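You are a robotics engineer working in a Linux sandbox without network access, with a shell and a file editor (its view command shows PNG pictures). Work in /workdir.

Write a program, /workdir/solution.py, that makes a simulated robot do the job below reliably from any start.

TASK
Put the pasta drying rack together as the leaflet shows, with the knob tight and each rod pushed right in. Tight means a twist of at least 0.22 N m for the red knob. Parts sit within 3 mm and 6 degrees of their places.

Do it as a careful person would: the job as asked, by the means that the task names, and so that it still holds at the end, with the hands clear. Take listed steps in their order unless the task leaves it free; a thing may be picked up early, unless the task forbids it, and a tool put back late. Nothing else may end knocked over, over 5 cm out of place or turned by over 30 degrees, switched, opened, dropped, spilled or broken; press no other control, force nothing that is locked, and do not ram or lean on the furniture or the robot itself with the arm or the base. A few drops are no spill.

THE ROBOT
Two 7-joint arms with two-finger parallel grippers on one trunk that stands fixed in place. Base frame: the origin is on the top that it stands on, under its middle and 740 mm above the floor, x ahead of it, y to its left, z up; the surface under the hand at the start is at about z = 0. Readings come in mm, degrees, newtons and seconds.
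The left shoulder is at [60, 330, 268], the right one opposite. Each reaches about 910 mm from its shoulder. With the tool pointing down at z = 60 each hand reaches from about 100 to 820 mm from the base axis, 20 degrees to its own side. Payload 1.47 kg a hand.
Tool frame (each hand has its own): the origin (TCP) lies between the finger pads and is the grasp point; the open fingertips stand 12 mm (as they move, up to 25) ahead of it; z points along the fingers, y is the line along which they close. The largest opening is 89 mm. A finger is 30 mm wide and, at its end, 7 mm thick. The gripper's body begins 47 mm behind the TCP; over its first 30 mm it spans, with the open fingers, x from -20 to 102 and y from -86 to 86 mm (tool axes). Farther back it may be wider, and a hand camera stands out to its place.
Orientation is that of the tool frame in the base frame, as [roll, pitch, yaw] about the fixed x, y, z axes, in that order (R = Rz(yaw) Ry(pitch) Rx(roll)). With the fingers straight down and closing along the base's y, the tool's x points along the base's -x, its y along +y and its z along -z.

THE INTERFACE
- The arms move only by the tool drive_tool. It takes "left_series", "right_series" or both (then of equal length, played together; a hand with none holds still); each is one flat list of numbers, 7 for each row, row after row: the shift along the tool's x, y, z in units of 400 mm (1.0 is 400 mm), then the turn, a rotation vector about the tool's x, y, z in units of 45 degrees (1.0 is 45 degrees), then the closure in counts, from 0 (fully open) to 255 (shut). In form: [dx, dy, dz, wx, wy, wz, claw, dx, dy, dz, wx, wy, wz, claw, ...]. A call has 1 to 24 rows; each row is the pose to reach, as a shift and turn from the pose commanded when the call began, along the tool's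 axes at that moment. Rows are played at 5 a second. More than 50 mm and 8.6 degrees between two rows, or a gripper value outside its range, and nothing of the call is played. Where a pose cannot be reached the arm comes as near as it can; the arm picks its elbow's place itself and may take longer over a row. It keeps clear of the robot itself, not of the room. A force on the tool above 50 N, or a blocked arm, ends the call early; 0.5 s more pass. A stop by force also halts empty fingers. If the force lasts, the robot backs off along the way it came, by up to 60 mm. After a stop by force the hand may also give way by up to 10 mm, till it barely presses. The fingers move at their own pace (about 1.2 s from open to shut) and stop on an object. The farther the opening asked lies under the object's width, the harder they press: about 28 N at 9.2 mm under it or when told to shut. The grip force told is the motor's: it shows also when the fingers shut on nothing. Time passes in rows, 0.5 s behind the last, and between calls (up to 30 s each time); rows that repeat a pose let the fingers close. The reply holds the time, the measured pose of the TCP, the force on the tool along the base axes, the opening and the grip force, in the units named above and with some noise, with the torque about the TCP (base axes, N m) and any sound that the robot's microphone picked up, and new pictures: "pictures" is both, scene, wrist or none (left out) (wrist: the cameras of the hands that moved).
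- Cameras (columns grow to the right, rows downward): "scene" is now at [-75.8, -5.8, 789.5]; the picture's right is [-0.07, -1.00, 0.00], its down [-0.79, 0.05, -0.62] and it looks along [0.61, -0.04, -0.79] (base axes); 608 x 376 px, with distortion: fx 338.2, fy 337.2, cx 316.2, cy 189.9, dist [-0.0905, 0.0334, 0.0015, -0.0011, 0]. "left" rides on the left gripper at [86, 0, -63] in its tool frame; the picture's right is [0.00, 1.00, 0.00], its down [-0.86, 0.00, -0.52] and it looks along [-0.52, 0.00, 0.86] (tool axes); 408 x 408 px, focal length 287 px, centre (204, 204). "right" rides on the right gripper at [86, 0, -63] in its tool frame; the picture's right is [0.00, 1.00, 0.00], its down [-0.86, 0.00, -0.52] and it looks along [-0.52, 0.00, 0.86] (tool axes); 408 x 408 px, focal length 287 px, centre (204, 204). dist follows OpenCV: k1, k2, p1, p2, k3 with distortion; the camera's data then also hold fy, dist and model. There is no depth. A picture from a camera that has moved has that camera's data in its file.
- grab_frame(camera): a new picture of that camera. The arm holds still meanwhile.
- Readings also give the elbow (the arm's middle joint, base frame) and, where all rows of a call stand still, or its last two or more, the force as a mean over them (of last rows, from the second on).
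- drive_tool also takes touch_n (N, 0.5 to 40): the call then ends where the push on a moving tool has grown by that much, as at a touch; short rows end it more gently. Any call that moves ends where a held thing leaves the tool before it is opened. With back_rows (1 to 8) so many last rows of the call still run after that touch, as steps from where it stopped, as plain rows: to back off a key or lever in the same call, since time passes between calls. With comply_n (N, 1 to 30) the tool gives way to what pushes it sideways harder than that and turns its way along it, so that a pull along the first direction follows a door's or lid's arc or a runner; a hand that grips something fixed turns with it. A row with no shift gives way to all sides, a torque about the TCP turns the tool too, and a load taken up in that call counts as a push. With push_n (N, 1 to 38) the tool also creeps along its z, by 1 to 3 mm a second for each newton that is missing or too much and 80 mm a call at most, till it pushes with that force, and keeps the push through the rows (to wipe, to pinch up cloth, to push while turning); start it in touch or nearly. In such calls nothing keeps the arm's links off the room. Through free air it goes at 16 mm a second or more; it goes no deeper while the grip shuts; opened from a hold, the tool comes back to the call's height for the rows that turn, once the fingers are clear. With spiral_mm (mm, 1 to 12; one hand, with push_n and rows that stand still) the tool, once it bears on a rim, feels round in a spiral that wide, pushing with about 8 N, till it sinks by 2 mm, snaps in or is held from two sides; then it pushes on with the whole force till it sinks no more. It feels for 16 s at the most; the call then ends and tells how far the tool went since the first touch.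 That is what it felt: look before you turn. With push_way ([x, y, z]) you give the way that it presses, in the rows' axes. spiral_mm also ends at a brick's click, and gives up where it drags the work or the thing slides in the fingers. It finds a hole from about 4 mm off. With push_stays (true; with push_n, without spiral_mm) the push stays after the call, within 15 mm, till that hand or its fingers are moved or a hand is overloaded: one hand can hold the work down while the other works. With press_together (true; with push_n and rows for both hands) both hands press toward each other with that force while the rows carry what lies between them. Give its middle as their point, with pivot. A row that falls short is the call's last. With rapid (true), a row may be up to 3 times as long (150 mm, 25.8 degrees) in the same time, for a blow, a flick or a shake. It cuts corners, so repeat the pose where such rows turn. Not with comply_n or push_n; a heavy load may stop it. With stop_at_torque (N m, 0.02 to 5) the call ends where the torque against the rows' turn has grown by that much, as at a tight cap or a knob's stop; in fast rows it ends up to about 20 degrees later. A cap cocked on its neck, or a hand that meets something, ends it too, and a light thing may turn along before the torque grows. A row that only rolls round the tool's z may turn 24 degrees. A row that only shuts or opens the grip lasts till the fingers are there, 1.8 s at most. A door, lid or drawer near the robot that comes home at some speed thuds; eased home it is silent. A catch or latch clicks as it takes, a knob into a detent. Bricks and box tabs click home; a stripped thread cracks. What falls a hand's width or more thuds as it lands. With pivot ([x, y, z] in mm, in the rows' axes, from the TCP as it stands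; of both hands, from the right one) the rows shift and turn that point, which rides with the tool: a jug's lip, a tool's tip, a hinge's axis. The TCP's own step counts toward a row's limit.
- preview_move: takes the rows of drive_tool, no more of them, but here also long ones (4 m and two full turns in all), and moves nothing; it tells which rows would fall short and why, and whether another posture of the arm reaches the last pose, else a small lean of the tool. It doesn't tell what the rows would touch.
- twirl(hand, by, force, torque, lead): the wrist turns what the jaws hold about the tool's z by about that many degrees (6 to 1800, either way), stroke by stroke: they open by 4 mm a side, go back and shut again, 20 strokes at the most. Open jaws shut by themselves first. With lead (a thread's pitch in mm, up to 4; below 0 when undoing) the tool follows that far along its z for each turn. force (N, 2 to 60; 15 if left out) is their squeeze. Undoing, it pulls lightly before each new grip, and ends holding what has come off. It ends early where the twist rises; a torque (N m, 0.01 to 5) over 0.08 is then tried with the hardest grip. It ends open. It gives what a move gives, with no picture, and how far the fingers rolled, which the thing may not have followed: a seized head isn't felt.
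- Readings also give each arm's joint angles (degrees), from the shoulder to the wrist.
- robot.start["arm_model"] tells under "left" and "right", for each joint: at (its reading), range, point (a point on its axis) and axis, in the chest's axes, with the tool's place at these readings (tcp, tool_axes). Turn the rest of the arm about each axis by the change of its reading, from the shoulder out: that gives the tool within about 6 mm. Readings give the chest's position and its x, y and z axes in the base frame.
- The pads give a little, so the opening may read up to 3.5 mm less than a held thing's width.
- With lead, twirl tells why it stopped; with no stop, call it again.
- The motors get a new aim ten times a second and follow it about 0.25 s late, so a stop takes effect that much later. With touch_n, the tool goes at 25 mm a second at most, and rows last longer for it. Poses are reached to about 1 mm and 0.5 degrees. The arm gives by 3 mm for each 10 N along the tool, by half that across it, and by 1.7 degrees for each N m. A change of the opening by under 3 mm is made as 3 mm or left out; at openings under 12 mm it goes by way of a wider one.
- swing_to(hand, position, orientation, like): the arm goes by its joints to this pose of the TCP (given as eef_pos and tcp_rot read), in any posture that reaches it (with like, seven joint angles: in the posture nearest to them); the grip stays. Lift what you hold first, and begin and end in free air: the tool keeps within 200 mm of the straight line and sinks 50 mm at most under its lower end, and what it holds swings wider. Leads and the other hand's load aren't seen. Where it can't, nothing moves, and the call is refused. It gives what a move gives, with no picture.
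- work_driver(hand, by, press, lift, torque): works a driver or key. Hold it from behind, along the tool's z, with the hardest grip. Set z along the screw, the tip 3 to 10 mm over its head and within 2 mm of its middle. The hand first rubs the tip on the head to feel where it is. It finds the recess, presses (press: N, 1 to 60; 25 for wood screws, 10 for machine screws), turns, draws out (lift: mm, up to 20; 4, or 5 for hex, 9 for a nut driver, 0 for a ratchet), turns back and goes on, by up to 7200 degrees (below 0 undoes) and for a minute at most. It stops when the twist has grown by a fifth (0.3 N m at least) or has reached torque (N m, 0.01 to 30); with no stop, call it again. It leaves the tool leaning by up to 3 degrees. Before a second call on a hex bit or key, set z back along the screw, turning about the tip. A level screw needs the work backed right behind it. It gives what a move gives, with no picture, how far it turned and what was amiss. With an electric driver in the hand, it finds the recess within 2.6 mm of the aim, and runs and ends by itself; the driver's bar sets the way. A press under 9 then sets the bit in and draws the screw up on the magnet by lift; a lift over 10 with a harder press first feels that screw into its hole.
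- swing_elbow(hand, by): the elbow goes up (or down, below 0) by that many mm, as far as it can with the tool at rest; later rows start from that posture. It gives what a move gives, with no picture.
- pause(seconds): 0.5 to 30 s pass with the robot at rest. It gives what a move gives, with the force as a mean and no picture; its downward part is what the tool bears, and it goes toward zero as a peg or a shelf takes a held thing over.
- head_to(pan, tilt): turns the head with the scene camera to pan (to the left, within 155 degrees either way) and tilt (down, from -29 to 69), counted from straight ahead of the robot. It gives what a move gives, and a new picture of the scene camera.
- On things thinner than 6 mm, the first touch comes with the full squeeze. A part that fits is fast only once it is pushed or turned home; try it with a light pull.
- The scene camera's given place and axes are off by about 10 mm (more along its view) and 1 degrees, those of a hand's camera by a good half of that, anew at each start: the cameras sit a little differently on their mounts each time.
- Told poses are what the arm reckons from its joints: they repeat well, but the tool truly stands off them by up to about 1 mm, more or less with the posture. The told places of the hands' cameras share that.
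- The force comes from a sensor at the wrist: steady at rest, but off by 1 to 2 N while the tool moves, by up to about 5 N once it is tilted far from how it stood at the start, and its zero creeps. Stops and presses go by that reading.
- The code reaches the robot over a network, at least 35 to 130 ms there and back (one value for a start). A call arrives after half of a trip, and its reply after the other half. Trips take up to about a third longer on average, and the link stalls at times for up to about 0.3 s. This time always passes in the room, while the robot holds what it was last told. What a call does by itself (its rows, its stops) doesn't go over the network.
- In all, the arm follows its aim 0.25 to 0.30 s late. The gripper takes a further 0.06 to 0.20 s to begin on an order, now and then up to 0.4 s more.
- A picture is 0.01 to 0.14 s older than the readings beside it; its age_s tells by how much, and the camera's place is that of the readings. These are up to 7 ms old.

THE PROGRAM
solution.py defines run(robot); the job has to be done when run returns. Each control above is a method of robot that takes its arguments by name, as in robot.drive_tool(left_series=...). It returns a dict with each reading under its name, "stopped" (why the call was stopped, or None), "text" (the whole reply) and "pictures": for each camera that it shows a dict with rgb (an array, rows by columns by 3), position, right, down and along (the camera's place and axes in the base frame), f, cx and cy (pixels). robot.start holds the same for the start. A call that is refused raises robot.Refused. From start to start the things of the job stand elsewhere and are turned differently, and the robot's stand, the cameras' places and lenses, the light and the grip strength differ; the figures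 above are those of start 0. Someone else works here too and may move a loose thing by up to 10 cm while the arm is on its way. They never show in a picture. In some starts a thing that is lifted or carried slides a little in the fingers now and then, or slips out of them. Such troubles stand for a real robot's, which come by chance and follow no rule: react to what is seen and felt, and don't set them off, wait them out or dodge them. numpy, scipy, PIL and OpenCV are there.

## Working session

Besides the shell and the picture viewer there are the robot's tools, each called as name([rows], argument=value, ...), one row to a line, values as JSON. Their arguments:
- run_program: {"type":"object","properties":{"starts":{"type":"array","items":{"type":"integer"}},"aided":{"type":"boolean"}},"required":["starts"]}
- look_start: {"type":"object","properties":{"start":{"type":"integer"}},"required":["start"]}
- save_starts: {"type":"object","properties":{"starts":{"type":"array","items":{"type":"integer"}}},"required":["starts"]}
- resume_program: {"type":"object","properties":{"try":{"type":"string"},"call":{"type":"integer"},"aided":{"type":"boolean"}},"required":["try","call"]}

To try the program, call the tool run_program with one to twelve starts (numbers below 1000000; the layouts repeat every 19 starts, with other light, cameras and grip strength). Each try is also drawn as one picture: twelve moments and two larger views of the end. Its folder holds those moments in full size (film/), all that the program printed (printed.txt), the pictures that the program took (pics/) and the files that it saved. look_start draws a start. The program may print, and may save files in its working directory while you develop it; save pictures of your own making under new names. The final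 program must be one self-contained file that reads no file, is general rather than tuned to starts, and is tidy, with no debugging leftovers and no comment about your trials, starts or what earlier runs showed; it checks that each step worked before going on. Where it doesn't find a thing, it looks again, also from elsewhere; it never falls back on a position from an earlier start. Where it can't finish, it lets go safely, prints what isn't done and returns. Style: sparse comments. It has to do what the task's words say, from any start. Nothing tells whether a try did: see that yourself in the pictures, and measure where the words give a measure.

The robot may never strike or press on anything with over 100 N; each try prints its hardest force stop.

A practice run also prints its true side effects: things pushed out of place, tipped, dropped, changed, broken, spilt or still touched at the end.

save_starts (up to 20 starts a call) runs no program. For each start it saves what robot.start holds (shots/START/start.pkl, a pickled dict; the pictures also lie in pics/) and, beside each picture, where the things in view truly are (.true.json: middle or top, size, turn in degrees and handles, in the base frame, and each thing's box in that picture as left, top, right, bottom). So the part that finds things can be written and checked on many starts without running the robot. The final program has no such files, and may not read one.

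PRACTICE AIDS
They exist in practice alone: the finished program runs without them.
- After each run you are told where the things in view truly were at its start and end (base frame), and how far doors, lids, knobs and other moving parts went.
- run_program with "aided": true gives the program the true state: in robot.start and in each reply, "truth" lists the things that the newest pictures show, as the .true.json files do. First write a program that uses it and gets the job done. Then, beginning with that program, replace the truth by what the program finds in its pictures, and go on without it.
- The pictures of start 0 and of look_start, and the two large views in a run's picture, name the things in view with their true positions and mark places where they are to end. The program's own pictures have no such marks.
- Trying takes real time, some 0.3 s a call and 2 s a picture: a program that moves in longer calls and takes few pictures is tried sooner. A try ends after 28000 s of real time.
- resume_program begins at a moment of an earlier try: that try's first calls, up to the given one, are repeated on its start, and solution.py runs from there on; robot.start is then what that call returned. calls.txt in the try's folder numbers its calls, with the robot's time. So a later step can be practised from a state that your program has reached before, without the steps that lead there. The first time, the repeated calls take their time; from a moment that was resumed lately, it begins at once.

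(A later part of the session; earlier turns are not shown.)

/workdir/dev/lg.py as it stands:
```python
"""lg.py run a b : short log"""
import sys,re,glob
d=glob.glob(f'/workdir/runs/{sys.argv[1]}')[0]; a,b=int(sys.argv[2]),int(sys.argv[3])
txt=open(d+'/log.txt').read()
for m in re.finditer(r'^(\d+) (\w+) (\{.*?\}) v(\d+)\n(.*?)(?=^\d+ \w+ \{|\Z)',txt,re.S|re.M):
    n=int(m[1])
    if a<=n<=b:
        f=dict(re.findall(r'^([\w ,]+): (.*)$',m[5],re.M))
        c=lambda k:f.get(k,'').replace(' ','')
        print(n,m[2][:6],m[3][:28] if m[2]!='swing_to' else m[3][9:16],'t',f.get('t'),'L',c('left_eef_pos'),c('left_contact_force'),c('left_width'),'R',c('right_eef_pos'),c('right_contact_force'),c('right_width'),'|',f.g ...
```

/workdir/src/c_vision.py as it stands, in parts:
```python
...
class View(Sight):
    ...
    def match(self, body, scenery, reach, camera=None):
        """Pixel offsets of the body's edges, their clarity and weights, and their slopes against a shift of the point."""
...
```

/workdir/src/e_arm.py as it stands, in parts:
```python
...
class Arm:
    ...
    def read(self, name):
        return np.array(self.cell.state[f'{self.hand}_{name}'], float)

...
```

```bash
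cd /workdir; sed -n '/== 18 putting in rod 8/,/\[666/p' runs/059_start107/notes.txt | cut -c1-220 | head -40; cd dev; python3 lg.py 059_start107 628 648 2>&1 | cut -c1-230
```

```text
[621 v195] == 18 putting in rod 8 t=1252 real=3067 cpu=296 rss=254
[625 v196] take rod 8: left cost 1.6 w10 tilt 0 seen 0.83 [-0.42  0.53  0.13  0.14 -0.02 -0.3 ]
[628 v197]  between the fingers 0.79 [-0.1  -0.1   0.16  0.01 -0.03 -0.07]
[631 v198]  width 9.5 in hand 0.62 0.58 [ 0.08 -0.65  0.01  0.61 -0.   -0.  ]
[632 v198]  carried to [373.9 284.7  86.3]
[638 v198]  watch (180, 100, 85, 0) blur 0.25
[640 v200]  width 9.5 in hand 0.29 0.30 [0. 0. 0. 0. 0. 0.]
[640 v200]  wide [0.68 0.66 0.65 0.61 0.59 0.59] [-24.89  -1.97  67.41   0.39  67.9    2.11]
[643 v201]  width 9.5 in hand 0.68 0.77 [-12.05   2.89  -4.79  -1.91 -10.48  -1.29]
[645 v201]  put down [-0.52  0.28 -5.4  -0.26  0.12 -0.17]
[647 v201] MISHAP Failed('the rod 8 is not where it should be') | None | check_load < insert < fit_rod < build
[647 v201] == 18 putting in rod 8 t=1328 real=3280 cpu=335 rss=254
[652 v203]    0.10/0.12/957: notc 0.08 arch 0.09 post 0.07 pale 0.12 dark 0.21 coll 0.05 wash 0.09 knob 0.18 [ 3.69  3.28  0.2  -0.81  0.37 -3.47]
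[652 v203] find notched foot at [479.75  37.77   0.  ] 0.00
[657 v205] find notched foot at [ 584.09 -150.12   -0.08] 0.78 [616.2    8.52  -0.34] [ 0.   -0.02  1.  ]
[657 v205]  closely 0.78 [ 0.19  0.31 -0.23  0.39 -0.22  0.01]
[662 v207]    0.66/0.66/941: notc 0.79 arch 0.71 post 0.63 pale 0.66 dark 0.61 coll 0.60 wash 0.63 knob 0.53 [-0.77  2.06  0.16 -0.74 -0.34  2.58]
[666 v209] find rod 8 at [374.99 310.87   0.  ] 0.79 [346.7  320.18  16.06] [ 0.1   0.99 -0.  ]
628 grab_f {'camera': 'left'} t None L    R    |  
629 drive_ {} t 1261.9 L [374.6,294.7,43.1] [0.9,-0.2,0.1] 9.5 R [493.8,-9.0,308.1] [-0.8,0.0,0.4] 48.0 |  
630 drive_ {} t 1263.3 L [374.8,294.8,83.0] [1.1,0.0,-0.1] 9.5 R [493.8,-9.0,308.0] [-1.0,-0.1,0.4] 48.0 |  
631 grab_f {'camera': 'left'} t None L    R    |  
632 drive_ {} t 1264.6 L [373.9,284.7,86.3] [0.9,-0.1,0.0] 9.5 R [493.8,-9.0,308.0] [-0.8,0.0,0.4] 48.0 |  
633 swing_ 'right' t 1269.2 L [373.8,283.7,86.0] [1.0,0.0,0.1] 9.5 R [400.2,-420.5,397.8] [-0.3,-0.4,0.2] 48.0 |  
634 drive_ {} t 1271.1 L [373.8,283.5,166.0] [0.8,-0.1,-0.1] 9.5 R [400.1,-420.5,397.7] [-0.3,-0.2,0.2] 48.0 |  
635 swing_ 'left', t 1285.3 L [579.0,254.9,224.2] [1.1,-0.4,0.1] 9.5 R [400.1,-420.7,397.7] [-0.3,-0.3,0.4] 48.0 |  
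636 swing_ 'left', t 1286.9 L [640.9,37.3,240.3] [1.5,1.5,-2.1] 9.5 R [400.0,-420.8,397.7] [-0.5,-0.4,0.3] 48.0 |  
637 drive_ {} t 1288.5 L [639.8,37.5,240.6] [1.6,0.8,-1.6] 9.5 R [400.1,-420.6,397.6] [-0.4,-0.4,0.3] 88.8 |  
638 swing_ 'right' t 1293.7 L [639.8,37.5,240.5] [1.6,1.0,-1.8] 9.5 R [533.7,-40.4,275.6] [-0.8,-0.1,0.7] 88.8 |  
639 grab_f {'camera': 'left'} t None L    R    |  
640 grab_f {'camera': 'right'} t None L    R    |  
641 swing_ 'left', t 1315.7 L [659.0,243.9,154.2] [1.2,0.0,0.0] 9.5 R [533.3,-40.3,275.5] [-0.8,-0.3,0.8] 88.8 |  
642 swing_ 'left', t 1319.1 L [377.9,397.8,126.0] [1.0,-0.6,-0.4] 9.5 R [533.4,-40.8,275.4] [-0.6,-0.1,0.7] 88.8 |  
643 grab_f {'camera': 'left'} t None L    R    |  
644 drive_ {'touch_n': 5} t 1321.5 L [381.9,399.9,94.9] [1.1,-0.7,0.0] 9.5 R [533.4,-40.8,275.4] [-0.6,-0.1,0.7] 88.8 |  
645 drive_ {'touch_n': 3} t 1324.2 L [381.7,399.9,77.0] [0.3,-1.2,1.0] 10.0 R [533.4,-40.7,275.4] [-0.7,0.0,0.7] 88.8 |  
646 drive_ {} t 1325.6 L [381.8,400.0,76.1] [1.1,-0.7,-0.2] 23.5 R [533.4,-40.7,275.4] [-0.6,-0.3,0.7] 88.8 |  
647 drive_ {'touch_n': 8} t 1328.2 L [408.7,432.9,103.3] [1.0,-0.8,-0.1] 23.5 R [533.4,-40.7,275.4] [-0.7,-0.1,0.6] 88.8 |  
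648 drive_ {} t 1330.2 L [408.1,432.6,183.6] [0.9,-0.8,-0.3] 23.5 R [533.4,-40.7,275.4] [-0.7,-0.1,0.7] 88.8 |  
```

```bash
cd /workdir; cat src/f_parts.py src/g_grasp.py
```

```text
# ---------------------------------------------------------------- finding the parts

class Part(Body):
    """A part of the rack. Its rests are the ways it may lie: (pose on the floor, period of yaw, doubt in its lean).

    It looks the same when turned by one of its twins, or turned over by one of its flips.
    Its aim is the base and seat that it is meant for, and how far out of that seat it can stick."""

    def __init__(self, name, shape, colour, rests, twins, grasps, flips=()):
        super().__init__(name, shape)
        self.colour, self.rests, self.twins, self.grasps = colour, rests, twins, grasps
        self.flips = [np.eye(4), *flips]
        self.slender = name == 'post' or name.startswith('rod')
        self.play = self.origin = self.held_width = self.aim = None


def resting(shape, R=np.eye(4), period=360, lean_doubt=1.0, lift=0.0):
    skin = apply(R, shape.skin)
    return shift(*-apply(R, shape.middle)[:2], lift - skin[:, 2].min()) @ R, period, lean_doubt


def spins(n):
    return [turn(EZ, 360 * k / n) for k in range(n)]


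def make_parts():
    side, parts = turn(EY, 90), []
    for name in ('notched foot', 'arched foot'):
        s = foot_shape(name == 'notched foot')
        rests = [resting(s, period=180, lean_doubt=lean_doubt, lift=lift) for lean_doubt, lift in ((1, 0), (4, 4), (8, 16))]
        parts.append(Part(name, s, 'pale', rests, spins(2), foot_grasps()))
    s = post_shape()
    rests = [resting(s, side, lift=9), resting(s, side, lean_doubt=3), resting(s, side, lean_doubt=8, lift=14)]
    parts.append(Part('post', s, 'pale', rests, spins(4), post_grasps()))
    for name, first_bore in FIRST_BORE.items():
        s = hub_shape(first_bore)
        rests = [resting(s, period=90, lean_doubt=10), resting(s, side, lean_doubt=8), resting(s, turn(EY, 180), 90, 10)]
        parts.append(Part(name, s, name[:4], rests, spins(4), hub_grasps()))
    s = collar_shape()
    rests = [resting(s, period=90, lean_doubt=3), resting(s, turn(EY, 30), lean_doubt=10),
             resting(s, turn(EY, 30) @ turn(EZ, 45), lean_doubt=10), resting(s, side, 180, 20)]
    parts.append(Part('collar', s, 'red', rests, spins(4), collar_grasps(), [shift(z=COLLAR_H) @ turn(EX, 180)]))
    s = washer_shape()
    rests = [resting(s, period=1, lift=8), resting(s, period=1, lean_doubt=8)]
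    parts.append(Part('washer', s, 'pale', rests, spins(12), washer_grasps()))
    s = knob_shape()
    rests = [resting(s, period=1, lean_doubt=2), resting(s, turn(EY, 70), lean_doubt=12), resting(s, turn(EY, 180), 1, 15)]
    parts.append(Part('knob', s, 'red', rests, spins(12), knob_grasps()))
    s = rod_shape()
    rests = [resting(s, side, 180, lean_doubt, lift) for lean_doubt, lift in ((1, 12), (3, 0), (7, 8), (8, 22))]
    parts += [Part(f'rod {k + 1}', s, 'pale', rests, spins(12), rod_grasps(), [turn(EX, 180)]) for k in range(8)]
    return parts


def colour_of(views, body, scenery, casts):
    """Redness counts against each camera's cast, which is how red it shows pale wood."""
    tints = [(view.hand, view.tint(body, scenery)) for view in views]
    tints = [tint - (casts.get(hand, tint[0]), 0) for hand, tint in tints if tint is not None]
    if not tints:
        return None
    red, light = np.median(tints, 0)
    return 'red' if red > 0.36 else 'dark' if light - 1.5 * red < -0.52 else 'pale'


def best_views(views, body, scenery, n):
    """The views that show most of the body, and largest."""
    middle = apply(body.T, body.shape.middle)
    worth = [view.edges(body, scenery)[2].sum() / np.linalg.norm(view.camera[:3, 3] - middle) for view in views]
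    return [views[k] for k in np.argsort(worth)[::-1][:n] if worth[k] > 0.3 * max(worth)]


def overlaps(body, others):
    points = apply(body.T, body.shape.middle + 0.6 * (body.shape.skin[::7] - body.shape.middle))
    for other in others:
        if other is not body and not other.hand:
            local = apply(inv(other.T), points)
            inside = sum((local @ faces[:, :3].T - faces[:, 3]).max(1) < 0 for faces in other.shape.solids)
            if (inside > 0).mean() > 0.3:
                return True
    return False


def runs_on(views, part, scenery):
    """Whether the edges go on past a slender part's ends, as those of a tray or the leaflet do."""
    if not part.slender:
        return False
    T, shown = part.T, []
    for k in (-1, 1, 0):
        part.T = T @ shift(z=k * part.shape.radius)
        share, visible = support(views, part, scenery)
        shown.append(np.array([share, share * visible]))
    return any((beyond > 0.72 * shown[2]).all() for beyond in shown[:2])


def search(part, views, ground, scenery, casts, slack=(0.7, 0.12), keep=8, sure=0.74, least=0.6):
    """Looks for the part all over the ground. Sets its pose and returns the support, or 0 if it isn't there."""
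    old, best, others = part.T, (least, None), [b for b in scenery if b is not part]
    for rest, period, lean_doubt in part.rests:
        for _, part.T in ground.scan(part.shape, rest, period, keep):
            near = best_views(views, part, others, 3)
            if overlaps(part, others) or colour_of(near, part, others, casts) != part.colour:
                continue
            slide = 2 + lean_doubt / 4
            doubt = (slide, slide, slide, lean_doubt, lean_doubt, 3 + lean_doubt)
            score = locate(near, part, doubt, others, [slack] * len(near), int(200 * lean_doubt))
            if score > best[0] and not overlaps(part, others) and not runs_on(near, part, others):
                best = score, part.T
            if best[0] > sure:
                break
        if best[0] > sure:
            break
    part.T = old if best[1] is None else best[1]
    return 0 if best[1] is None else best[0]
# ---------------------------------------------------------------- grasps

# A part's grasps come in kinds, by opening and width; later kinds serve where the earlier ones don't.
Grasp = namedtuple('Grasp', 'T width opening cost grazing', defaults=[False])


def grip(point, yaw, pitch, beyond, width, opening, cost=0.0):
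    """A grasp with the fingertips beyond a point of the part. The camera's side heads along yaw and is raised by pitch."""
    T = shift(*point) @ turn(EZ, yaw) @ turn(EY, -pitch) @ turn(EX, 180) @ shift(z=beyond - finger_tip(width))
    return Grasp(T, width, opening, cost)


def pinch(point, yaw, pitch, below, width, opening, cost=0.0):
    """A grip from above that ends `below` the point. Pitched, it reaches there with the fingers' lower corners."""
    cos, sin = np.cos(np.radians(pitch)), abs(np.sin(np.radians(pitch)))
    tips = apply(turn(EZ, yaw), (np.sign(pitch) * cos * (15 - 2.5 / max(sin, 1 / 6)), 0, 15 * sin - below))
    return grip(point + tips, yaw, pitch, 0, width, opening, cost + abs(pitch) / 12)


def grazing(point, yaw, pitch, below, width, opening, cost=0.0):
    """A pinch for a thin part that has fallen: the fingers go on down till they touch what it lies on."""
    return pinch(point, yaw, pitch, below, width, opening, cost + 6)._replace(grazing=True)


def sideways(point, pitches, width, opening):
    """Grasps for a round part that has tipped over."""
    return [grip(point, yaw, k * pitch, 8, width, opening, 4 + pitch / 12) for yaw in range(0, 360, 30) for pitch in pitches for k in (1, -1)]


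def foot_grasps():
    """Beside the notch, with the camera over the hole."""
    return [pinch((44 * k, 0, 12), 90 + 90 * k, pitch, 8, 44, 62) for k in (1, -1) for pitch in (0, 15, -15, 30, -30)]


def post_grasps():
    """Across two flats of the shaft, slanted so that the post can be stood up."""
    grasps = []
    for height, beyond, opening, toll in ((32, 11, 36, 0), (32, 4, 30, 2), (60, 4, 30, 3)):
        for slant, cost in ((45, 0), (55, 0.3), (65, 1), (80, 3), (100, 5), (120, 6)):
            grasps += [grip((0, 0, POST_SHOULDER + height), yaw, k * slant, beyond, 15.2, opening, cost + toll + (k < 0))
                       for yaw in range(0, 360, 90) for k in (1, -1)]
    return grasps


def hub_grasps():
    grasps = [pinch((0, 0, 32), yaw, pitch, 5, 34, 56, pitch != 0) for yaw in range(0, 360, 15) for pitch in (0, 25, -25, 40, -40, 48, -48)]
    grasps += [pinch((0, 0, 13), yaw, pitch, 9, 72, OPEN, 4) for yaw in range(0, 360, 30) for pitch in (0, 25, -25, 45, -45)]
    return grasps + sideways((0, 0, 13), (70, 115), 72, OPEN)


def collar_grasps():
    grasps = [pinch((0, 0, 8), yaw, pitch, 5, 34, 56) for yaw in range(0, 360, 15) for pitch in (0, 15, -15, 30, -30, 45)]
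    return grasps + sideways((0, 0, 16), (70,), 34, 56)


def washer_grasps():
    grasps = [pinch((0, 0, 0), yaw, pitch, 3, 34, 52) for yaw in range(0, 360, 20) for pitch in (0, 15, -15, 30, -30, 42, -42)]
    return grasps + [grazing((0, 0, 1), yaw, pitch, -1, 34, 44) for yaw in range(0, 360, 30) for pitch in (0, 20, -20, 40)]


def knob_grasps():
    grasps = [pinch((0, 0, 20), yaw, pitch, 9, 34, 56, 2 * (pitch != 0)) for yaw in range(0, 360, 30) for pitch in (0, 25, -25, 45, -45)]
    return grasps + sideways((0, 0, 21), (70, 115), 34, 56)


def rod_grasps():
    """For a rod that lies with its x down: on the half that stays outside, short of the rail, or wherever there is room."""
    grasps = [pinch((16 - pitch / 3, 0, 0), 0, pitch, 9, 10, 26) for pitch in (0, -20, 20)]
    grasps += [grazing((x, 0, 0), yaw, pitch, 2.5, 10, 22, abs(x - 16) / 15)
               for x in (0, 16, 35, 58) for yaw in (0, 180) for pitch in (0, 20, -20, 40, -40, 60)]
    grasps += [g._replace(T=turn(EX, roll) @ g.T, opening=18) for g in grasps[3:] for roll in (0, 25, -25, 50, -50)]
    return [g._replace(T=turn(EY, -90) @ g.T) for g in grasps]


# The other hand's holds on the rack, in the post's frame: on the pale hub's rim, or over knob, washer and boss.
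SIDE_HOLDS = [grip((0, 0, POST_SHOULDER + 13), yaw, pitch, 14, 72, OPEN, cost)
              for yaw in range(0, 360, 20) for pitch, cost in ((85, 0), (70, 0.3), (-85, 0), (-70, 0.3))]
TOP_HOLDS = [grip((0, 0, 258), yaw, pitch, beyond, 34, 56, abs(pitch) / 60)
             for yaw in range(0, 360, 30) for pitch, beyond in ((0, 15), (25, 9.5), (-25, 9.5), (-45, 6))]
# Round the outer end of a rod in its bore.
FORKS = [g._replace(T=turn(EY, -90) @ g.T) for g in (pinch((56, 0, 0), yaw, pitch, 9, 11, 32) for yaw in (0, 180) for pitch in (0, 20, -20, 40))]
```

```bash
cd /workdir/dev; cat show.py | head -30; ls ../runs/059_start107/film | tr '\n' ' '; RAW=1 SC=1.3 OMP_NUM_THREADS=1 python3 show.py 059_start107 3 198 199 200 201 202 203 2>&1 | tail -3
```

```text
"""show.py run cols n1 n2 ... : recorded views with the believed bodies painted on"""
from lib import *
d = sys.argv[1]; d = d if d.startswith('/') else glob.glob(f'/workdir/runs/{d}')[0]
cols = int(sys.argv[2]); ns = [int(a) for a in sys.argv[3:]]
cell, vs = load(d, ns)
parts = {p.name: p for p in make_parts()}
ims = []
for v in sorted(vs, key=lambda v: ns.index(v.number)):
    bs = []
    for name, T, hand in v.rec['bodies']:
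        if name in parts:
            b = Body(name, parts[name].shape, T); b.hand = hand; bs.append(b)
    im = paint(v, bs if not os.environ.get('RAW') else [], bs, sc=float(os.environ.get('SC', 1.5)))
    cv2.putText(im, f'v{v.number} {v.hand}', (5, 18), 0, 0.6, (0, 0, 255), 2); ims.append(im)
    if os.environ.get('TR'):
        for t in v.rec['state'].get('truth', []):
            if os.environ['TR'] in t['name']: print(v.number, t['name'], t['centre'], t.get('turn'), {k: x for k, x in t.items() if k not in ('name', 'centre', 'turn', 'box', 'size')})
mosaic(ims, cols)
00_0s.png 01_36s.png 02_110s.png 03_158s.png 04_270s.png 05_383s.png 06_623s.png 07_917s.png 08_1139s.png 09_1332s.png 10_1643s.png 11_1852s.png 
```

View /tmp/s.png

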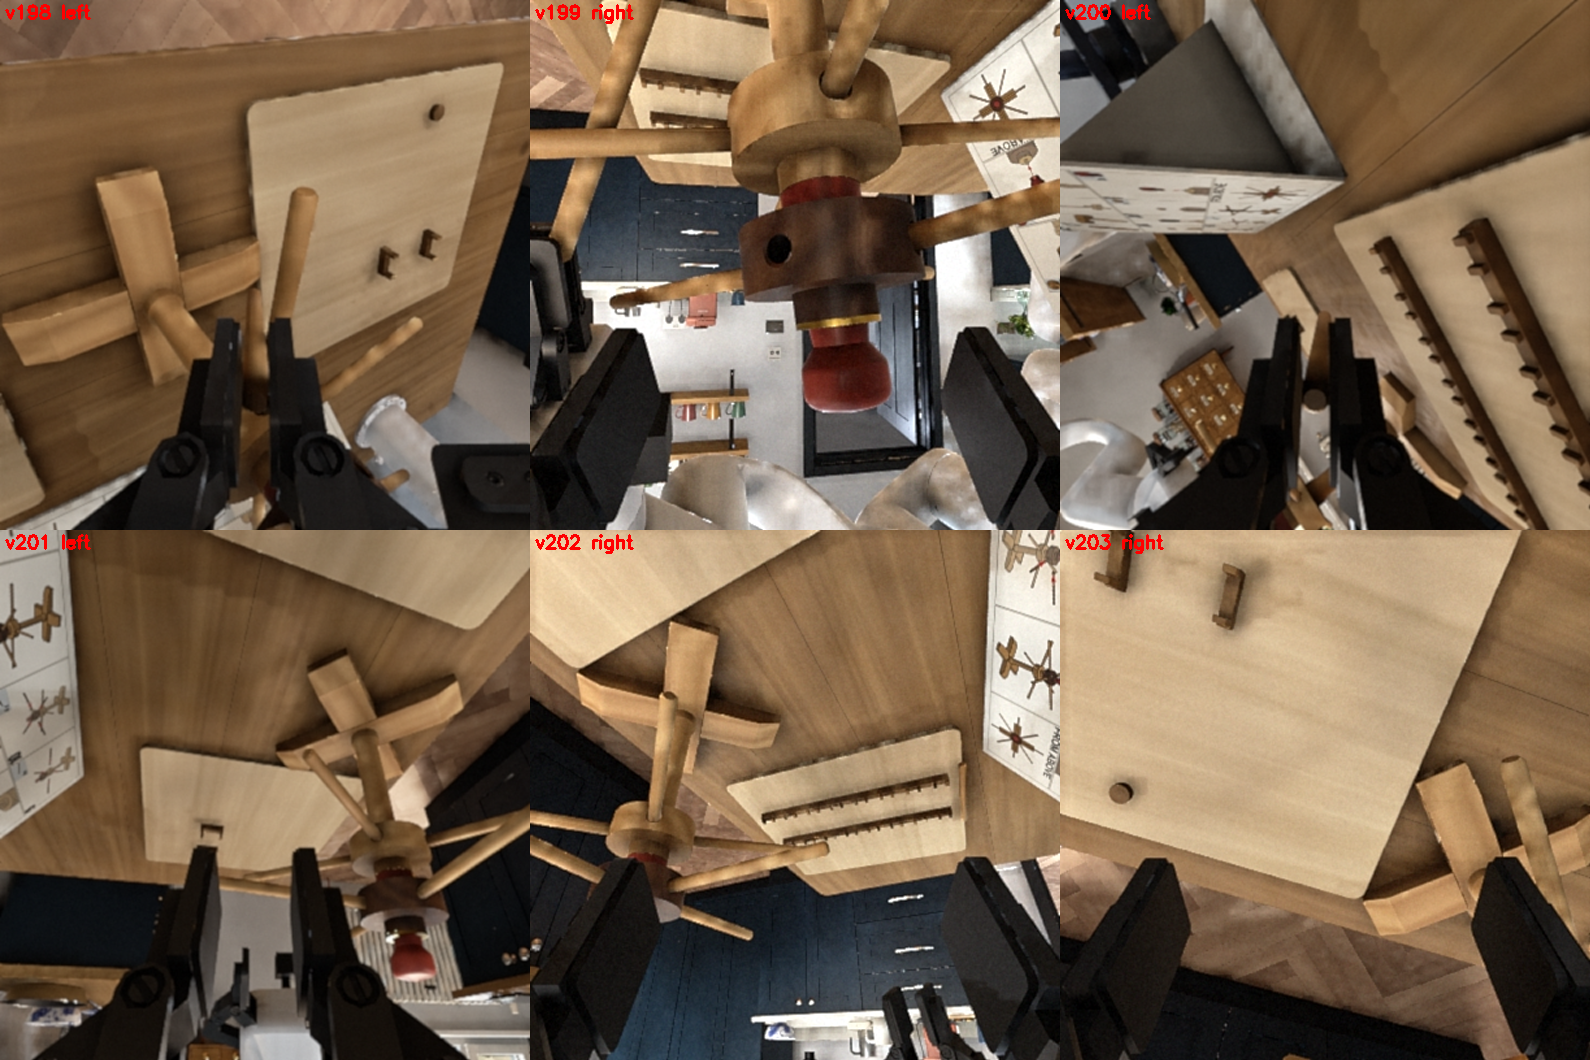

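```bash
cd /workdir; python3 - <<'EOF'
import re
t=open('runs/059_start107/log.txt').read()
blocks={int(b.split()[0]):b for b in re.split(r'\n(?=\d+ [a-z_]+ \{)', t)}
for n in (634,635,636,638,641,642,647,648,649,650,651,652):
    b=blocks[n]; L=b.split('\n')
    print(n, re.sub(r'(\.\d)\d+', r'\1', L[0])[:260])
    for l in L[1:]:
        if re.match(r'(t:|left_joint|right_joint|left_eef|right_eef|left_elbow|sound|heard|stopped)', l) or 'thud' in l or 'heard' in l: print('     ', l[:100])
EOF
```

```text
634 634 drive_tool {} v198
      t: 1271.1
      left_eef_pos: [373.8, 283.5, 166.0]
      left_joint angles: [29.0, -27.7, -20.2, 152.5, -11.3, 53.9, -77.9]
      left_elbow: [-11.8, 390.9, 550.0]
      right_eef_pos: [400.1, -420.5, 397.7]
      right_joint angles: [-48.6, -25.8, 24.4, 111.1, 10.5, 92.5, -26.1]
635 635 swing_to {'hand': 'left', 'position': [579.3, 255.0, 224.2], 'orientation': [178.1, -14.0, -38.4], 'like': [18.6, 3.4, -13.8, 117.0, 13.3, 49.6, -41.6]} v198
      t: 1285.3
      left_eef_pos: [579.0, 254.9, 224.2]
      left_joint angles: [20.3, 3.5, -15.5, 116.9, 13.3, 49.8, -41.6]
      left_elbow: [129.0, 320.0, 557.2]
      right_eef_pos: [400.1, -420.7, 397.7]
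      right_joint angles: [-48.6, -25.8, 24.4, 111.1, 10.5, 92.5, -26.1]
636 636 swing_to {'hand': 'left', 'position': [640.6, 36.7, 241.1], 'orientation': [149.7, 0.0, -3.2], 'like': [14.9, 29.2, 3.5, 81.0, 30.5, 64.8, 2.6]} v198
      t: 1286.9
      left_eef_pos: [640.9, 37.3, 240.3]
      left_joint angles: [15.2, 29.2, 3.3, 81.1, 30.4, 64.7, 2.5]
      left_elbow: [241.0, 278.1, 498.1]
      right_eef_pos: [400.0, -420.8, 397.7]
      right_joint angles: [-48.6, -25.9, 24.4, 111.2, 10.5, 92.5, -26.1]
638 638 swing_to {'hand': 'right', 'position': [532.9, -40.4, 275.5], 'orientation': [180.0, 53.8, -80.0], 'like': [-14.1, 12.8, 29.7, 108.3, 52.9, 66.7, 69.7]} v198
      t: 1293.7
      left_eef_pos: [639.8, 37.5, 240.5]
      left_joint angles: [15.2, 28.9, 3.3, 81.5, 30.5, 64.6, 2.4]
      left_elbow: [240.0, 277.9, 498.9]
      right_eef_pos: [533.7, -40.4, 275.6]
      right_joint angles: [-13.8, 13.0, 29.4, 108.0, 52.7, 67.0, 69.9]
641 641 swing_to {'hand': 'left', 'position': [659.8, 243.2, 154.3], 'orientation': [144.7, 14.2, 20.5], 'like': [13.0, 33.9, -22.6, 89.9, 53.1, 72.8, -4.9]} v200
      t: 1315.7
      left_eef_pos: [659.0, 243.9, 154.2]
      left_joint angles: [13.6, 34.0, -23.6, 90.1, 53.8, 73.2, -5.4]
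      left_elbow: [263.1, 303.1, 484.1]
      right_eef_pos: [533.3, -40.3, 275.5]
      right_joint angles: [-13.8, 13.0, 29.4, 108.1, 52.8, 66.9, 69.7]
642 642 swing_to {'hand': 'left', 'position': [377.7, 398.3, 125.8], 'orientation': [-122.3, 16.9, 142.6], 'like': [9.4, 30.8, -46.6, 114.9, 38.0, 105.8, 76.5]} v200
      t: 1319.1
      left_eef_pos: [377.9, 397.8, 126.0]
      left_joint angles: [9.1, 30.4, -46.1, 115.0, 37.9, 105.6, 77.0]
      left_elbow: [243.1, 339.1, 502.1]
      right_eef_pos: [533.4, -40.8, 275.4]
      right_joint angles: [-13.8, 12.9, 29.4, 108.2, 52.8, 66.9, 69.7]
647 647 drive_tool {'touch_n': 8} v201
      t: 1328.2
      left_eef_pos: [408.7, 432.9, 103.3]
      left_joint angles: [3.8, 42.5, -40.9, 98.4, 33.4, 110.3, 74.7]
      left_elbow: [289.2, 349.0, 457.1]
      right_eef_pos: [533.4, -40.7, 275.4]
      right_joint angles: [-13.8, 12.9, 29.4, 108.1, 52.8, 66.9, 69.7]
648 648 drive_tool {} v201
      t: 1330.2
      left_eef_pos: [408.1, 432.6, 183.6]
      left_joint angles: [5.0, 34.1, -43.2, 96.3, 30.1, 117.9, 79.1]
      left_elbow: [258.0, 349.1, 488.8]
      right_eef_pos: [533.4, -40.7, 275.4]
      right_joint angles: [-13.8, 13.0, 29.4, 108.1, 52.8, 66.9, 69.7]
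649 649 swing_to {'hand': 'left', 'position': [442.4, 190.9, 310.1], 'orientation': [179.9, 23.7, 103.6], 'like': [8.1, -22.4, 0.5, 130.1, 24.5, 64.9, 103.2]} v201
      t: 1332.2
      left_eef_pos: [442.5, 190.7, 310.2]
      left_joint angles: [8.2, -22.3, 0.5, 129.9, 24.6, 65.1, 103.2]
      left_elbow: [-2.1, 339.2, 559.3]
      right_eef_pos: [533.3, -40.8, 275.3]
      right_joint angles: [-13.8, 12.9, 29.4, 108.2, 52.8, 66.9, 69.7]
650 650 grab_frame {'camera': 'left'} v201
651 651 swing_to {'hand': 'right', 'position': [409.8, -103.5, 310.1], 'orientation': [179.9, 23.7, -116.3], 'like': [-15.5, -33.1, 33.6, 133.9, 40.0, 62.8, 117.2]} v202
      t: 1334.1
      left_eef_pos: [442.6, 190.8, 310.2]
      left_joint angles: [8.2, -22.3, 0.5, 129.9, 24.5, 65.1, 103.2]
      left_elbow: [-2.1, 339.2, 559.3]
      right_eef_pos: [409.5, -103.8, 309.5]
      right_joint angles: [-14.0, -32.7, 32.5, 134.2, 39.3, 62.2, 117.9]
652 652 grab_frame {'camera': 'right'} v202
```

```bash
cd /workdir/dev; SC=1.3 OMP_NUM_THREADS=1 python3 show.py 059_start107 3 194 197 198 199 200 201 2>&1 | tail -3; sed -n '/== 17 putting in rod 7/,/== 18 /p' ../runs/059_start107/notes.txt | cut -c1-200 | tail -8;  python3 lg.py 059_start107 614 626 2>&1 | cut -c1-230
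```

```text
[609 v191]  width 9.5 in hand 0.67 0.62 [ 0.05 -0.05 -0.3   0.1   0.01  0.01]
[609 v191]    0.69/0.69/698: notc 0.80 arch 0.76 post 0.65 pale 0.69 dark 0.68 coll 0.52 wash 0.51 knob 0.56 rod  0.68 [ 0.11 -0.08 -0.28 -0.06  0.02 -0.28] [-0.22  0.    0.17  0.05 -0.07  0.02]
[614 v193]    0.65/0.65/541: notc 0.75 arch 0.73 post 0.67 pale 0.66 dark 0.66 coll 0.51 wash 0.52 knob 0.44 rod  0.74 [ 0.74 -0.94 -0.21  0.2   0.13 -1.14] [-0.09 -0.02  0.51  0.06 -0.43 -0.02]
[614 v193]  in True felt -1.0 [-0.12  0.08 -0.21] [ 0.3 -0.4  0.1]
[615 v193]  drooped True [ 0.6 -0.6  0.6]
[619 v195]  rod 0.72
[621 v195]  sits [ 1.75  0.67  0.23 -1.07  1.74 -0.01]
[621 v195] == 18 putting in rod 8 t=1252 real=3067 cpu=296 rss=254
614 grab_f {'camera': 'right'} t None L    R    |  
615 drive_ {'touch_n': 3} t 1243.8 L [375.4,49.7,239.7] [0.6,-0.6,0.6] 9.5 R [484.6,25.7,272.7] [-1.5,-0.1,0.7] 34.0 |  
616 drive_ {} t 1245.3 L [375.4,49.7,239.6] [0.9,-0.3,0.1] 23.2 R [484.7,25.6,272.8] [-1.3,0.0,0.7] 34.0 |  
617 drive_ {'touch_n': 8} t 1247.9 L [375.3,74.8,283.3] [1.0,-0.4,0.0] 23.2 R [484.7,25.6,272.8] [-1.3,-0.3,0.9] 34.0 |  
618 grab_f {'camera': 'left'} t None L    R    |  
619 grab_f {'camera': 'right'} t None L    R    |  
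620 drive_ {} t 1249.5 L [375.3,74.7,283.0] [0.9,-0.4,-0.1] 23.2 R [484.7,25.6,272.7] [-0.8,-0.2,0.6] 48.0 |  
621 drive_ {'touch_n': 8} t 1252.2 L [375.3,74.7,283.0] [1.0,-0.4,-0.1] 23.2 R [494.2,-9.1,308.2] [-0.8,0.0,0.5] 48.0 |  
622 drive_ {} t 1253.4 L [375.3,74.7,283.0] [1.0,-0.3,-0.1] 26.5 R [493.8,-9.0,308.0] [-0.9,-0.2,0.4] 48.0 |  
623 swing_ 'left', t 1254.5 L [375.8,75.0,362.9] [1.0,-0.6,0.0] 26.5 R [493.8,-9.0,308.0] [-1.0,-0.1,0.4] 48.0 |  
624 swing_ 'left', t 1256.7 L [374.1,294.7,108.5] [1.0,-0.4,0.2] 26.5 R [493.8,-9.0,308.1] [-1.0,-0.2,0.4] 48.0 |  
625 grab_f {'camera': 'left'} t None L    R    |  
626 drive_ {} t 1257.7 L [373.8,294.7,88.2] [0.6,-0.2,0.1] 26.5 R [493.8,-9.0,308.1] [-0.8,-0.1,0.4] 48.0 |  
```

View /tmp/s.png

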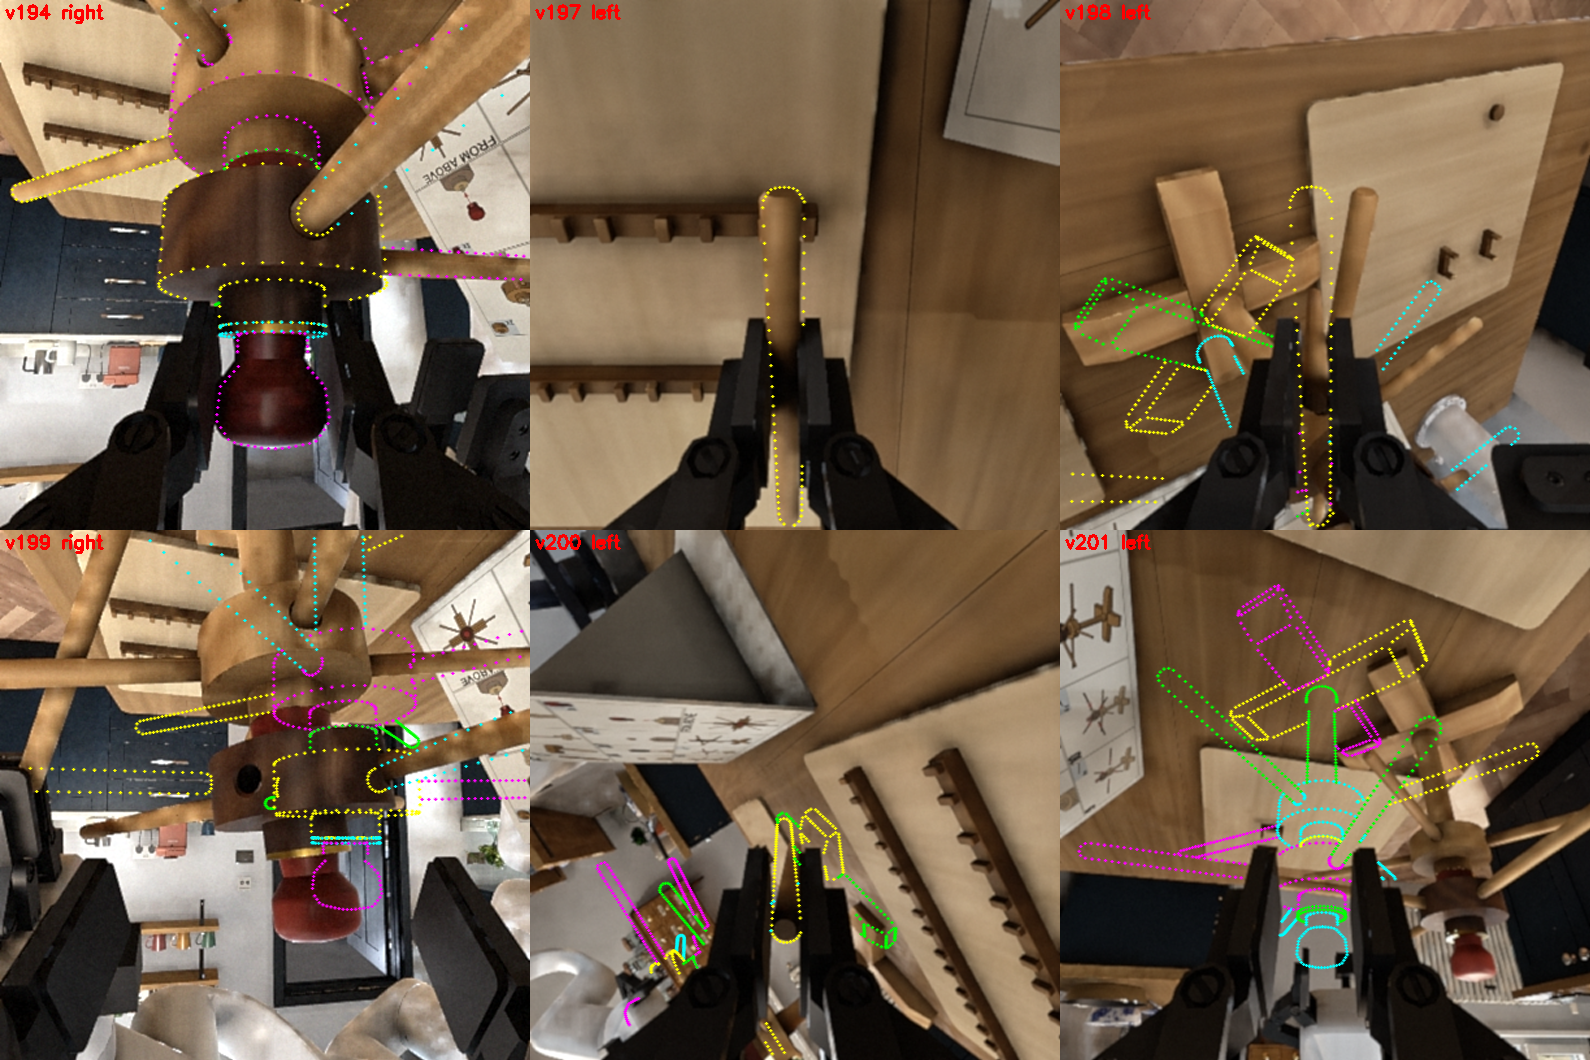

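```bash
cd /workdir/runs; ls -d 04[3-9]_* 05*_* | wc -l; for d in 04[3-9]_* 05*_*; do [ -f $d/notes.txt ] || continue; grep -q DROPPING $d/notes.txt && continue; grep -H -A3 " wide" $d/notes.txt | grep -v "width\|put down" | sed 's/.notes.txt//; s/  */ /g' | cut -c1-170 | head -2; done; echo; echo "big slides:"; for d in 04[3-9]_* 05*_*; do [ -f $d/notes.txt ] || continue; awk -v d=$d '/take /{p=$4} /in hand/{s=$0; sub(/.*\[/,"",s); sub(/\]/,"",s); n=split(s,a," "); if (a[5]>8||a[5]<-8||a[1]^2+a[3]^2>36) print d, p, $1, s}' $d/notes.txt; done | sed 's/  */ /g' | awk '{k[$2]++; if ($2=="rod") print} END{for (i in k) print i,k[i]}' | cut -c1-110 | tail -40
```

```text
82
048_start82:[530 v191] wide [0.53 0.47 0.46 0.45 0.43 0.4 ] [-0.07 -0.04 -0.09 -0.11 -0.11 -0.09]
048_start82-[530 v191] 0.73/0.75/525: notc 0.79 arch 0.80 post 0.60 pale 0.74 dark 0.80 coll 0.48 wash 0.68 knob 0.59 [-0. 0.12 0.09 0.11 -0.04 -0.16] [-0.28 0.17 0.17 -0
059_start107:[640 v200] wide [0.68 0.66 0.65 0.61 0.59 0.59] [-24.89 -1.97 67.41 0.39 67.9 2.11]
059_start107-[647 v201] MISHAP Failed('the rod 8 is not where it should be') | None | check_load < insert < fit_rod < build

big slides:
043_start60 rod [297 -3.09 -0.23 5.15 0.28 -2.25 -0.34
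043_start64 rod [564 -0.43 -0.14 -6.34 -0.06 -7.86 0.68
043_start64 rod [571 3.93 0.16 6.02 -0.07 7.68 -0.28
047_start68 rod [435 -11.51 2.02 -11.85 -1.42 -0.15 -2.03
047_start68 rod [442 -11.24 0.18 -2.89 -0.07 2.72 0.29
047_start68 rod [465 7.61 -0.14 7.49 0.13 17.15 0.59
047_start68 rod [479 9.58 0.4 10.94 -0.39 11.84 -1.06
047_start73 rod [344 -4.24 0.01 -0.04 -0.44 -11.47 1.26
048_start80 rod [320 -4.37 -0.31 5.72 0.42 -3.24 -0.35
048_start80 rod [326 4.38 0.28 -4.74 -0.39 2.94 0.43
048_start80 rod [359 -2.85 -0.58 6.33 0.63 -4.31 -0.34
048_start80 rod [368 2.96 0.52 -6.1 -0.65 4.26 0.46
058_start119 rod [439 -2.12 -0.18 8.18 -0.15 9.68 0.91
058_start119 rod [447 2.17 -0.13 -7.97 0.15 -9.65 0.03
059_start107 rod [643 -12.05 2.89 -4.79 -1.91 -10.48 -1.29
rod 15
knob: 2
pale 1
post: 9
```

```bash
cd /workdir/runs; grep -H "find \(knob\|pale hub\|dark hub\|collar\|washer\) at" */notes.txt | grep -v " 0.00$" | sed 's/.notes.txt//; s/  */ /g' | awk '{s=$0; sub(/.*\[/,"",s); sub(/\]/,"",s); n=split(s,a," "); if (a[3]<0.9) print}' | cut -c1-150; grep -n "def knob_shape" -A8 ../src/b_shapes.py;  grep -n "def hub_shape" -A12 ../src/b_shapes.py; sed -n '/^def _drop_act/,/^$/p' ../dev/rec.py | head -30
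```

```text
059_start165:[317 v93] find knob at [ 647.78 -124.65 0. ] 0.76 [ 532.87 -210.17 44.22] [-0. -0.08 -1. ]
198:def knob_shape():
199-    s = Shape()
200-    s.ring(11.2, shift(), 1.0, 24)
201-    s.drum(11, 0, 7)
202-    s.drum(10, 6, 11, 0)
203-    s.rounded(KNOB_HEAD, 48)
204-    return s.done()
205-
206-
166:def hub_shape(first_bore):
167-    s = Shape()
168-    s.ring(HUB_R, shift(), 0.4, 48)
169-    s.ring(HUB_R, shift(z=25.9), 1.0, 48)
170-    s.ring(17, shift(z=25.9), 0.3)
171-    s.ring(17, shift(z=HUB_H))
172-    s.square(8.15, HUB_H)
173-    s.drum(HUB_R, 0, 25.9)
174-    s.drum(17, 25, HUB_H)
175-    s.mouths = [turn(EZ, first_bore + 90 * k) @ shift(HUB_R, 0, BORE_Z) @ turn(EY, 90) for k in range(4)]
176-    return s.done()
177-
178-
def _drop_act(self, name, **k):
    part = self.load
    if DROP and part:
        rng = _drop.setdefault('rng', np.random.default_rng(int(abs(self.cell.robot.start['left_eef_pos'][0]) * 1000) + int(_t0)))
        if part.name not in _drop: _drop[part.name] = int(rng.integers(2, 8)) if rng.uniform() < DROP * (0.7 if 'foot' in part.name else 1) else -1
        _drop[part.name] -= 1
        if _drop[part.name] == 0:
            note('DROPPING', part.name, 'from', part.at(self.cell.tools)[:3, 3])
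            for claw in (int(255 * max(1 - (self.width + 12) / OPEN, 0)), 255):
                self.cell.call('drive_tool', **{f'{self.hand}_series': [0, 0, 0, 0, 0, 0, claw] * 2})
            self.check_hold()
    return _act(self, name, **k)
Arm.act = _drop_act
```

```bash
cd /workdir/dev; sed -n '/^def job_from/,/^$/p' lib.py; sed -n '/^def locate/,/^$/p;/^def hunt/,/^$/p' ../src/c_vision.py; sed -n '/^def hunt/,/^def support/p' ../src/c_vision.py | tail -32
```

```text
def job_from(path, cls=None, start=None):
    """an offline job from a checkpoint"""
    ns = globals()
    if 'restore' not in ns:
        src = open('/workdir/dev/rec.py').read()
        exec(src[src.index('_PROPS ='):src.index('class _Enough')], ns); ns['_calls'] = [0]
    d = pickle.load(open(path, 'rb'))
    n = int(path.split('start')[-1].split('/')[0].split('_')[0]) % 19
    return restore(cls or Builder, FakeRobot({**shot(n), **d['state']}), d)
def hunt(views, body, doubt, scenery, tries=3000, keep=4, riders=()):
    """Poses within the doubt where the edges of the body and its riders run roughly along the pictures', best first."""
    rng = np.random.default_rng(1)
    hinge, doubt = hinge_of(body, body.T), np.asarray(doubt, float)
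    outlines = []
    for view in views:
        points, ways, weights, _ = map(np.concatenate, zip(*(view.edges(b, scenery) for b in (body, *riders))))
        k = rng.permutation(len(points))[:110 + 25 * len(riders)]
        outer = view.tools[body.hand] if body.hand else hinge
        if len(k) > 3:
            outlines.append((view, inv(outer) @ view.camera, apply(inv(outer), points[k]), ways[k] @ outer[:3, :3], weights[k]))
    if not outlines:
        return [body.T]

def locate(views, body, doubt, scenery, slacks=None, tries=3000):
    """Searches the body's doubt and leaves it at the best fitting pose. Returns the share of its edges found."""
    prior, results = body.T, []
    for start in [prior] + hunt(views, body, doubt, scenery, tries):
        body.T = start
        score = fit(views, {body: doubt}, scenery, slacks, (3, 2, 2), {body: prior})[body].share
        results.append((score, body.T))
    score, body.T = max(results, key=lambda r: r[0])
    return score

        eye = apply(inv(rest), [0, 0, 3000])
        points, ways, weights, numbers = shape.samples(eye)
        seen = ~shape.hides(points, eye)
        points, ways = apply(rest, points), ways @ rest[:3, :3].T
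        seen &= (weights > 0.55) & (np.abs(ways[:, 2]) < 0.6)
        points, ways, numbers = points[seen], ways[seen], numbers[seen]
        weights = np.bincount(numbers)[numbers] ** -0.3
        heights = np.round(points[:, 2] / 5) * 5
        pad = int(np.linalg.norm(points[:, :2], axis=1).max() / self.cell) + 2
        m, n = self.points.shape[:2]
        best, best_yaw = np.full((m, n), -1.0, np.float32), np.zeros((m, n))
        layers = {z: np.pad(self.level(z), ((pad, pad), (pad, pad), (0, 0))).transpose(2, 0, 1).copy() for z in set(heights)}
        for yaw in np.linspace(0, period, max(1, int(np.radians(period) * pad / 1.6)), False):
            cells = np.round(apply(turn(EZ, yaw), points)[:, :2] / self.cell).astype(int) + pad
            angle = 2 * (np.arctan2(ways[:, 1], ways[:, 0]) + np.radians(yaw + 90))
            score = np.zeros((m, n), np.float32)
            for (i, j), z, a, w in zip(cells, heights, angle, weights / weights.sum()):
                for layer, factor in zip(layers[z], (np.cos(a), np.sin(a))):
                    cv2.scaleAdd(layer[i:i + m, j:j + n], w * factor, score, score)
            best_yaw[score > best] = yaw
            best = np.maximum(best, score)
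        i, j = np.nonzero(best >= cv2.dilate(best, np.ones((9, 9))))
        order = np.argsort(-best[i, j])[:keep]
        return [(best[a, b], upright(*self.points[a, b], best_yaw[a, b]) @ rest) for a, b in zip(i[order], j[order])]


def floor_at(points, trays):
    """The height of the table or tray under these points."""
    z = np.zeros(np.shape(points)[:-1])
    for tray in trays:
        z = np.where((np.abs(apply(inv(tray.T), points)[..., :2]) < TRAY_HALF).all(-1), TRAY_Z, z)
    return z
```

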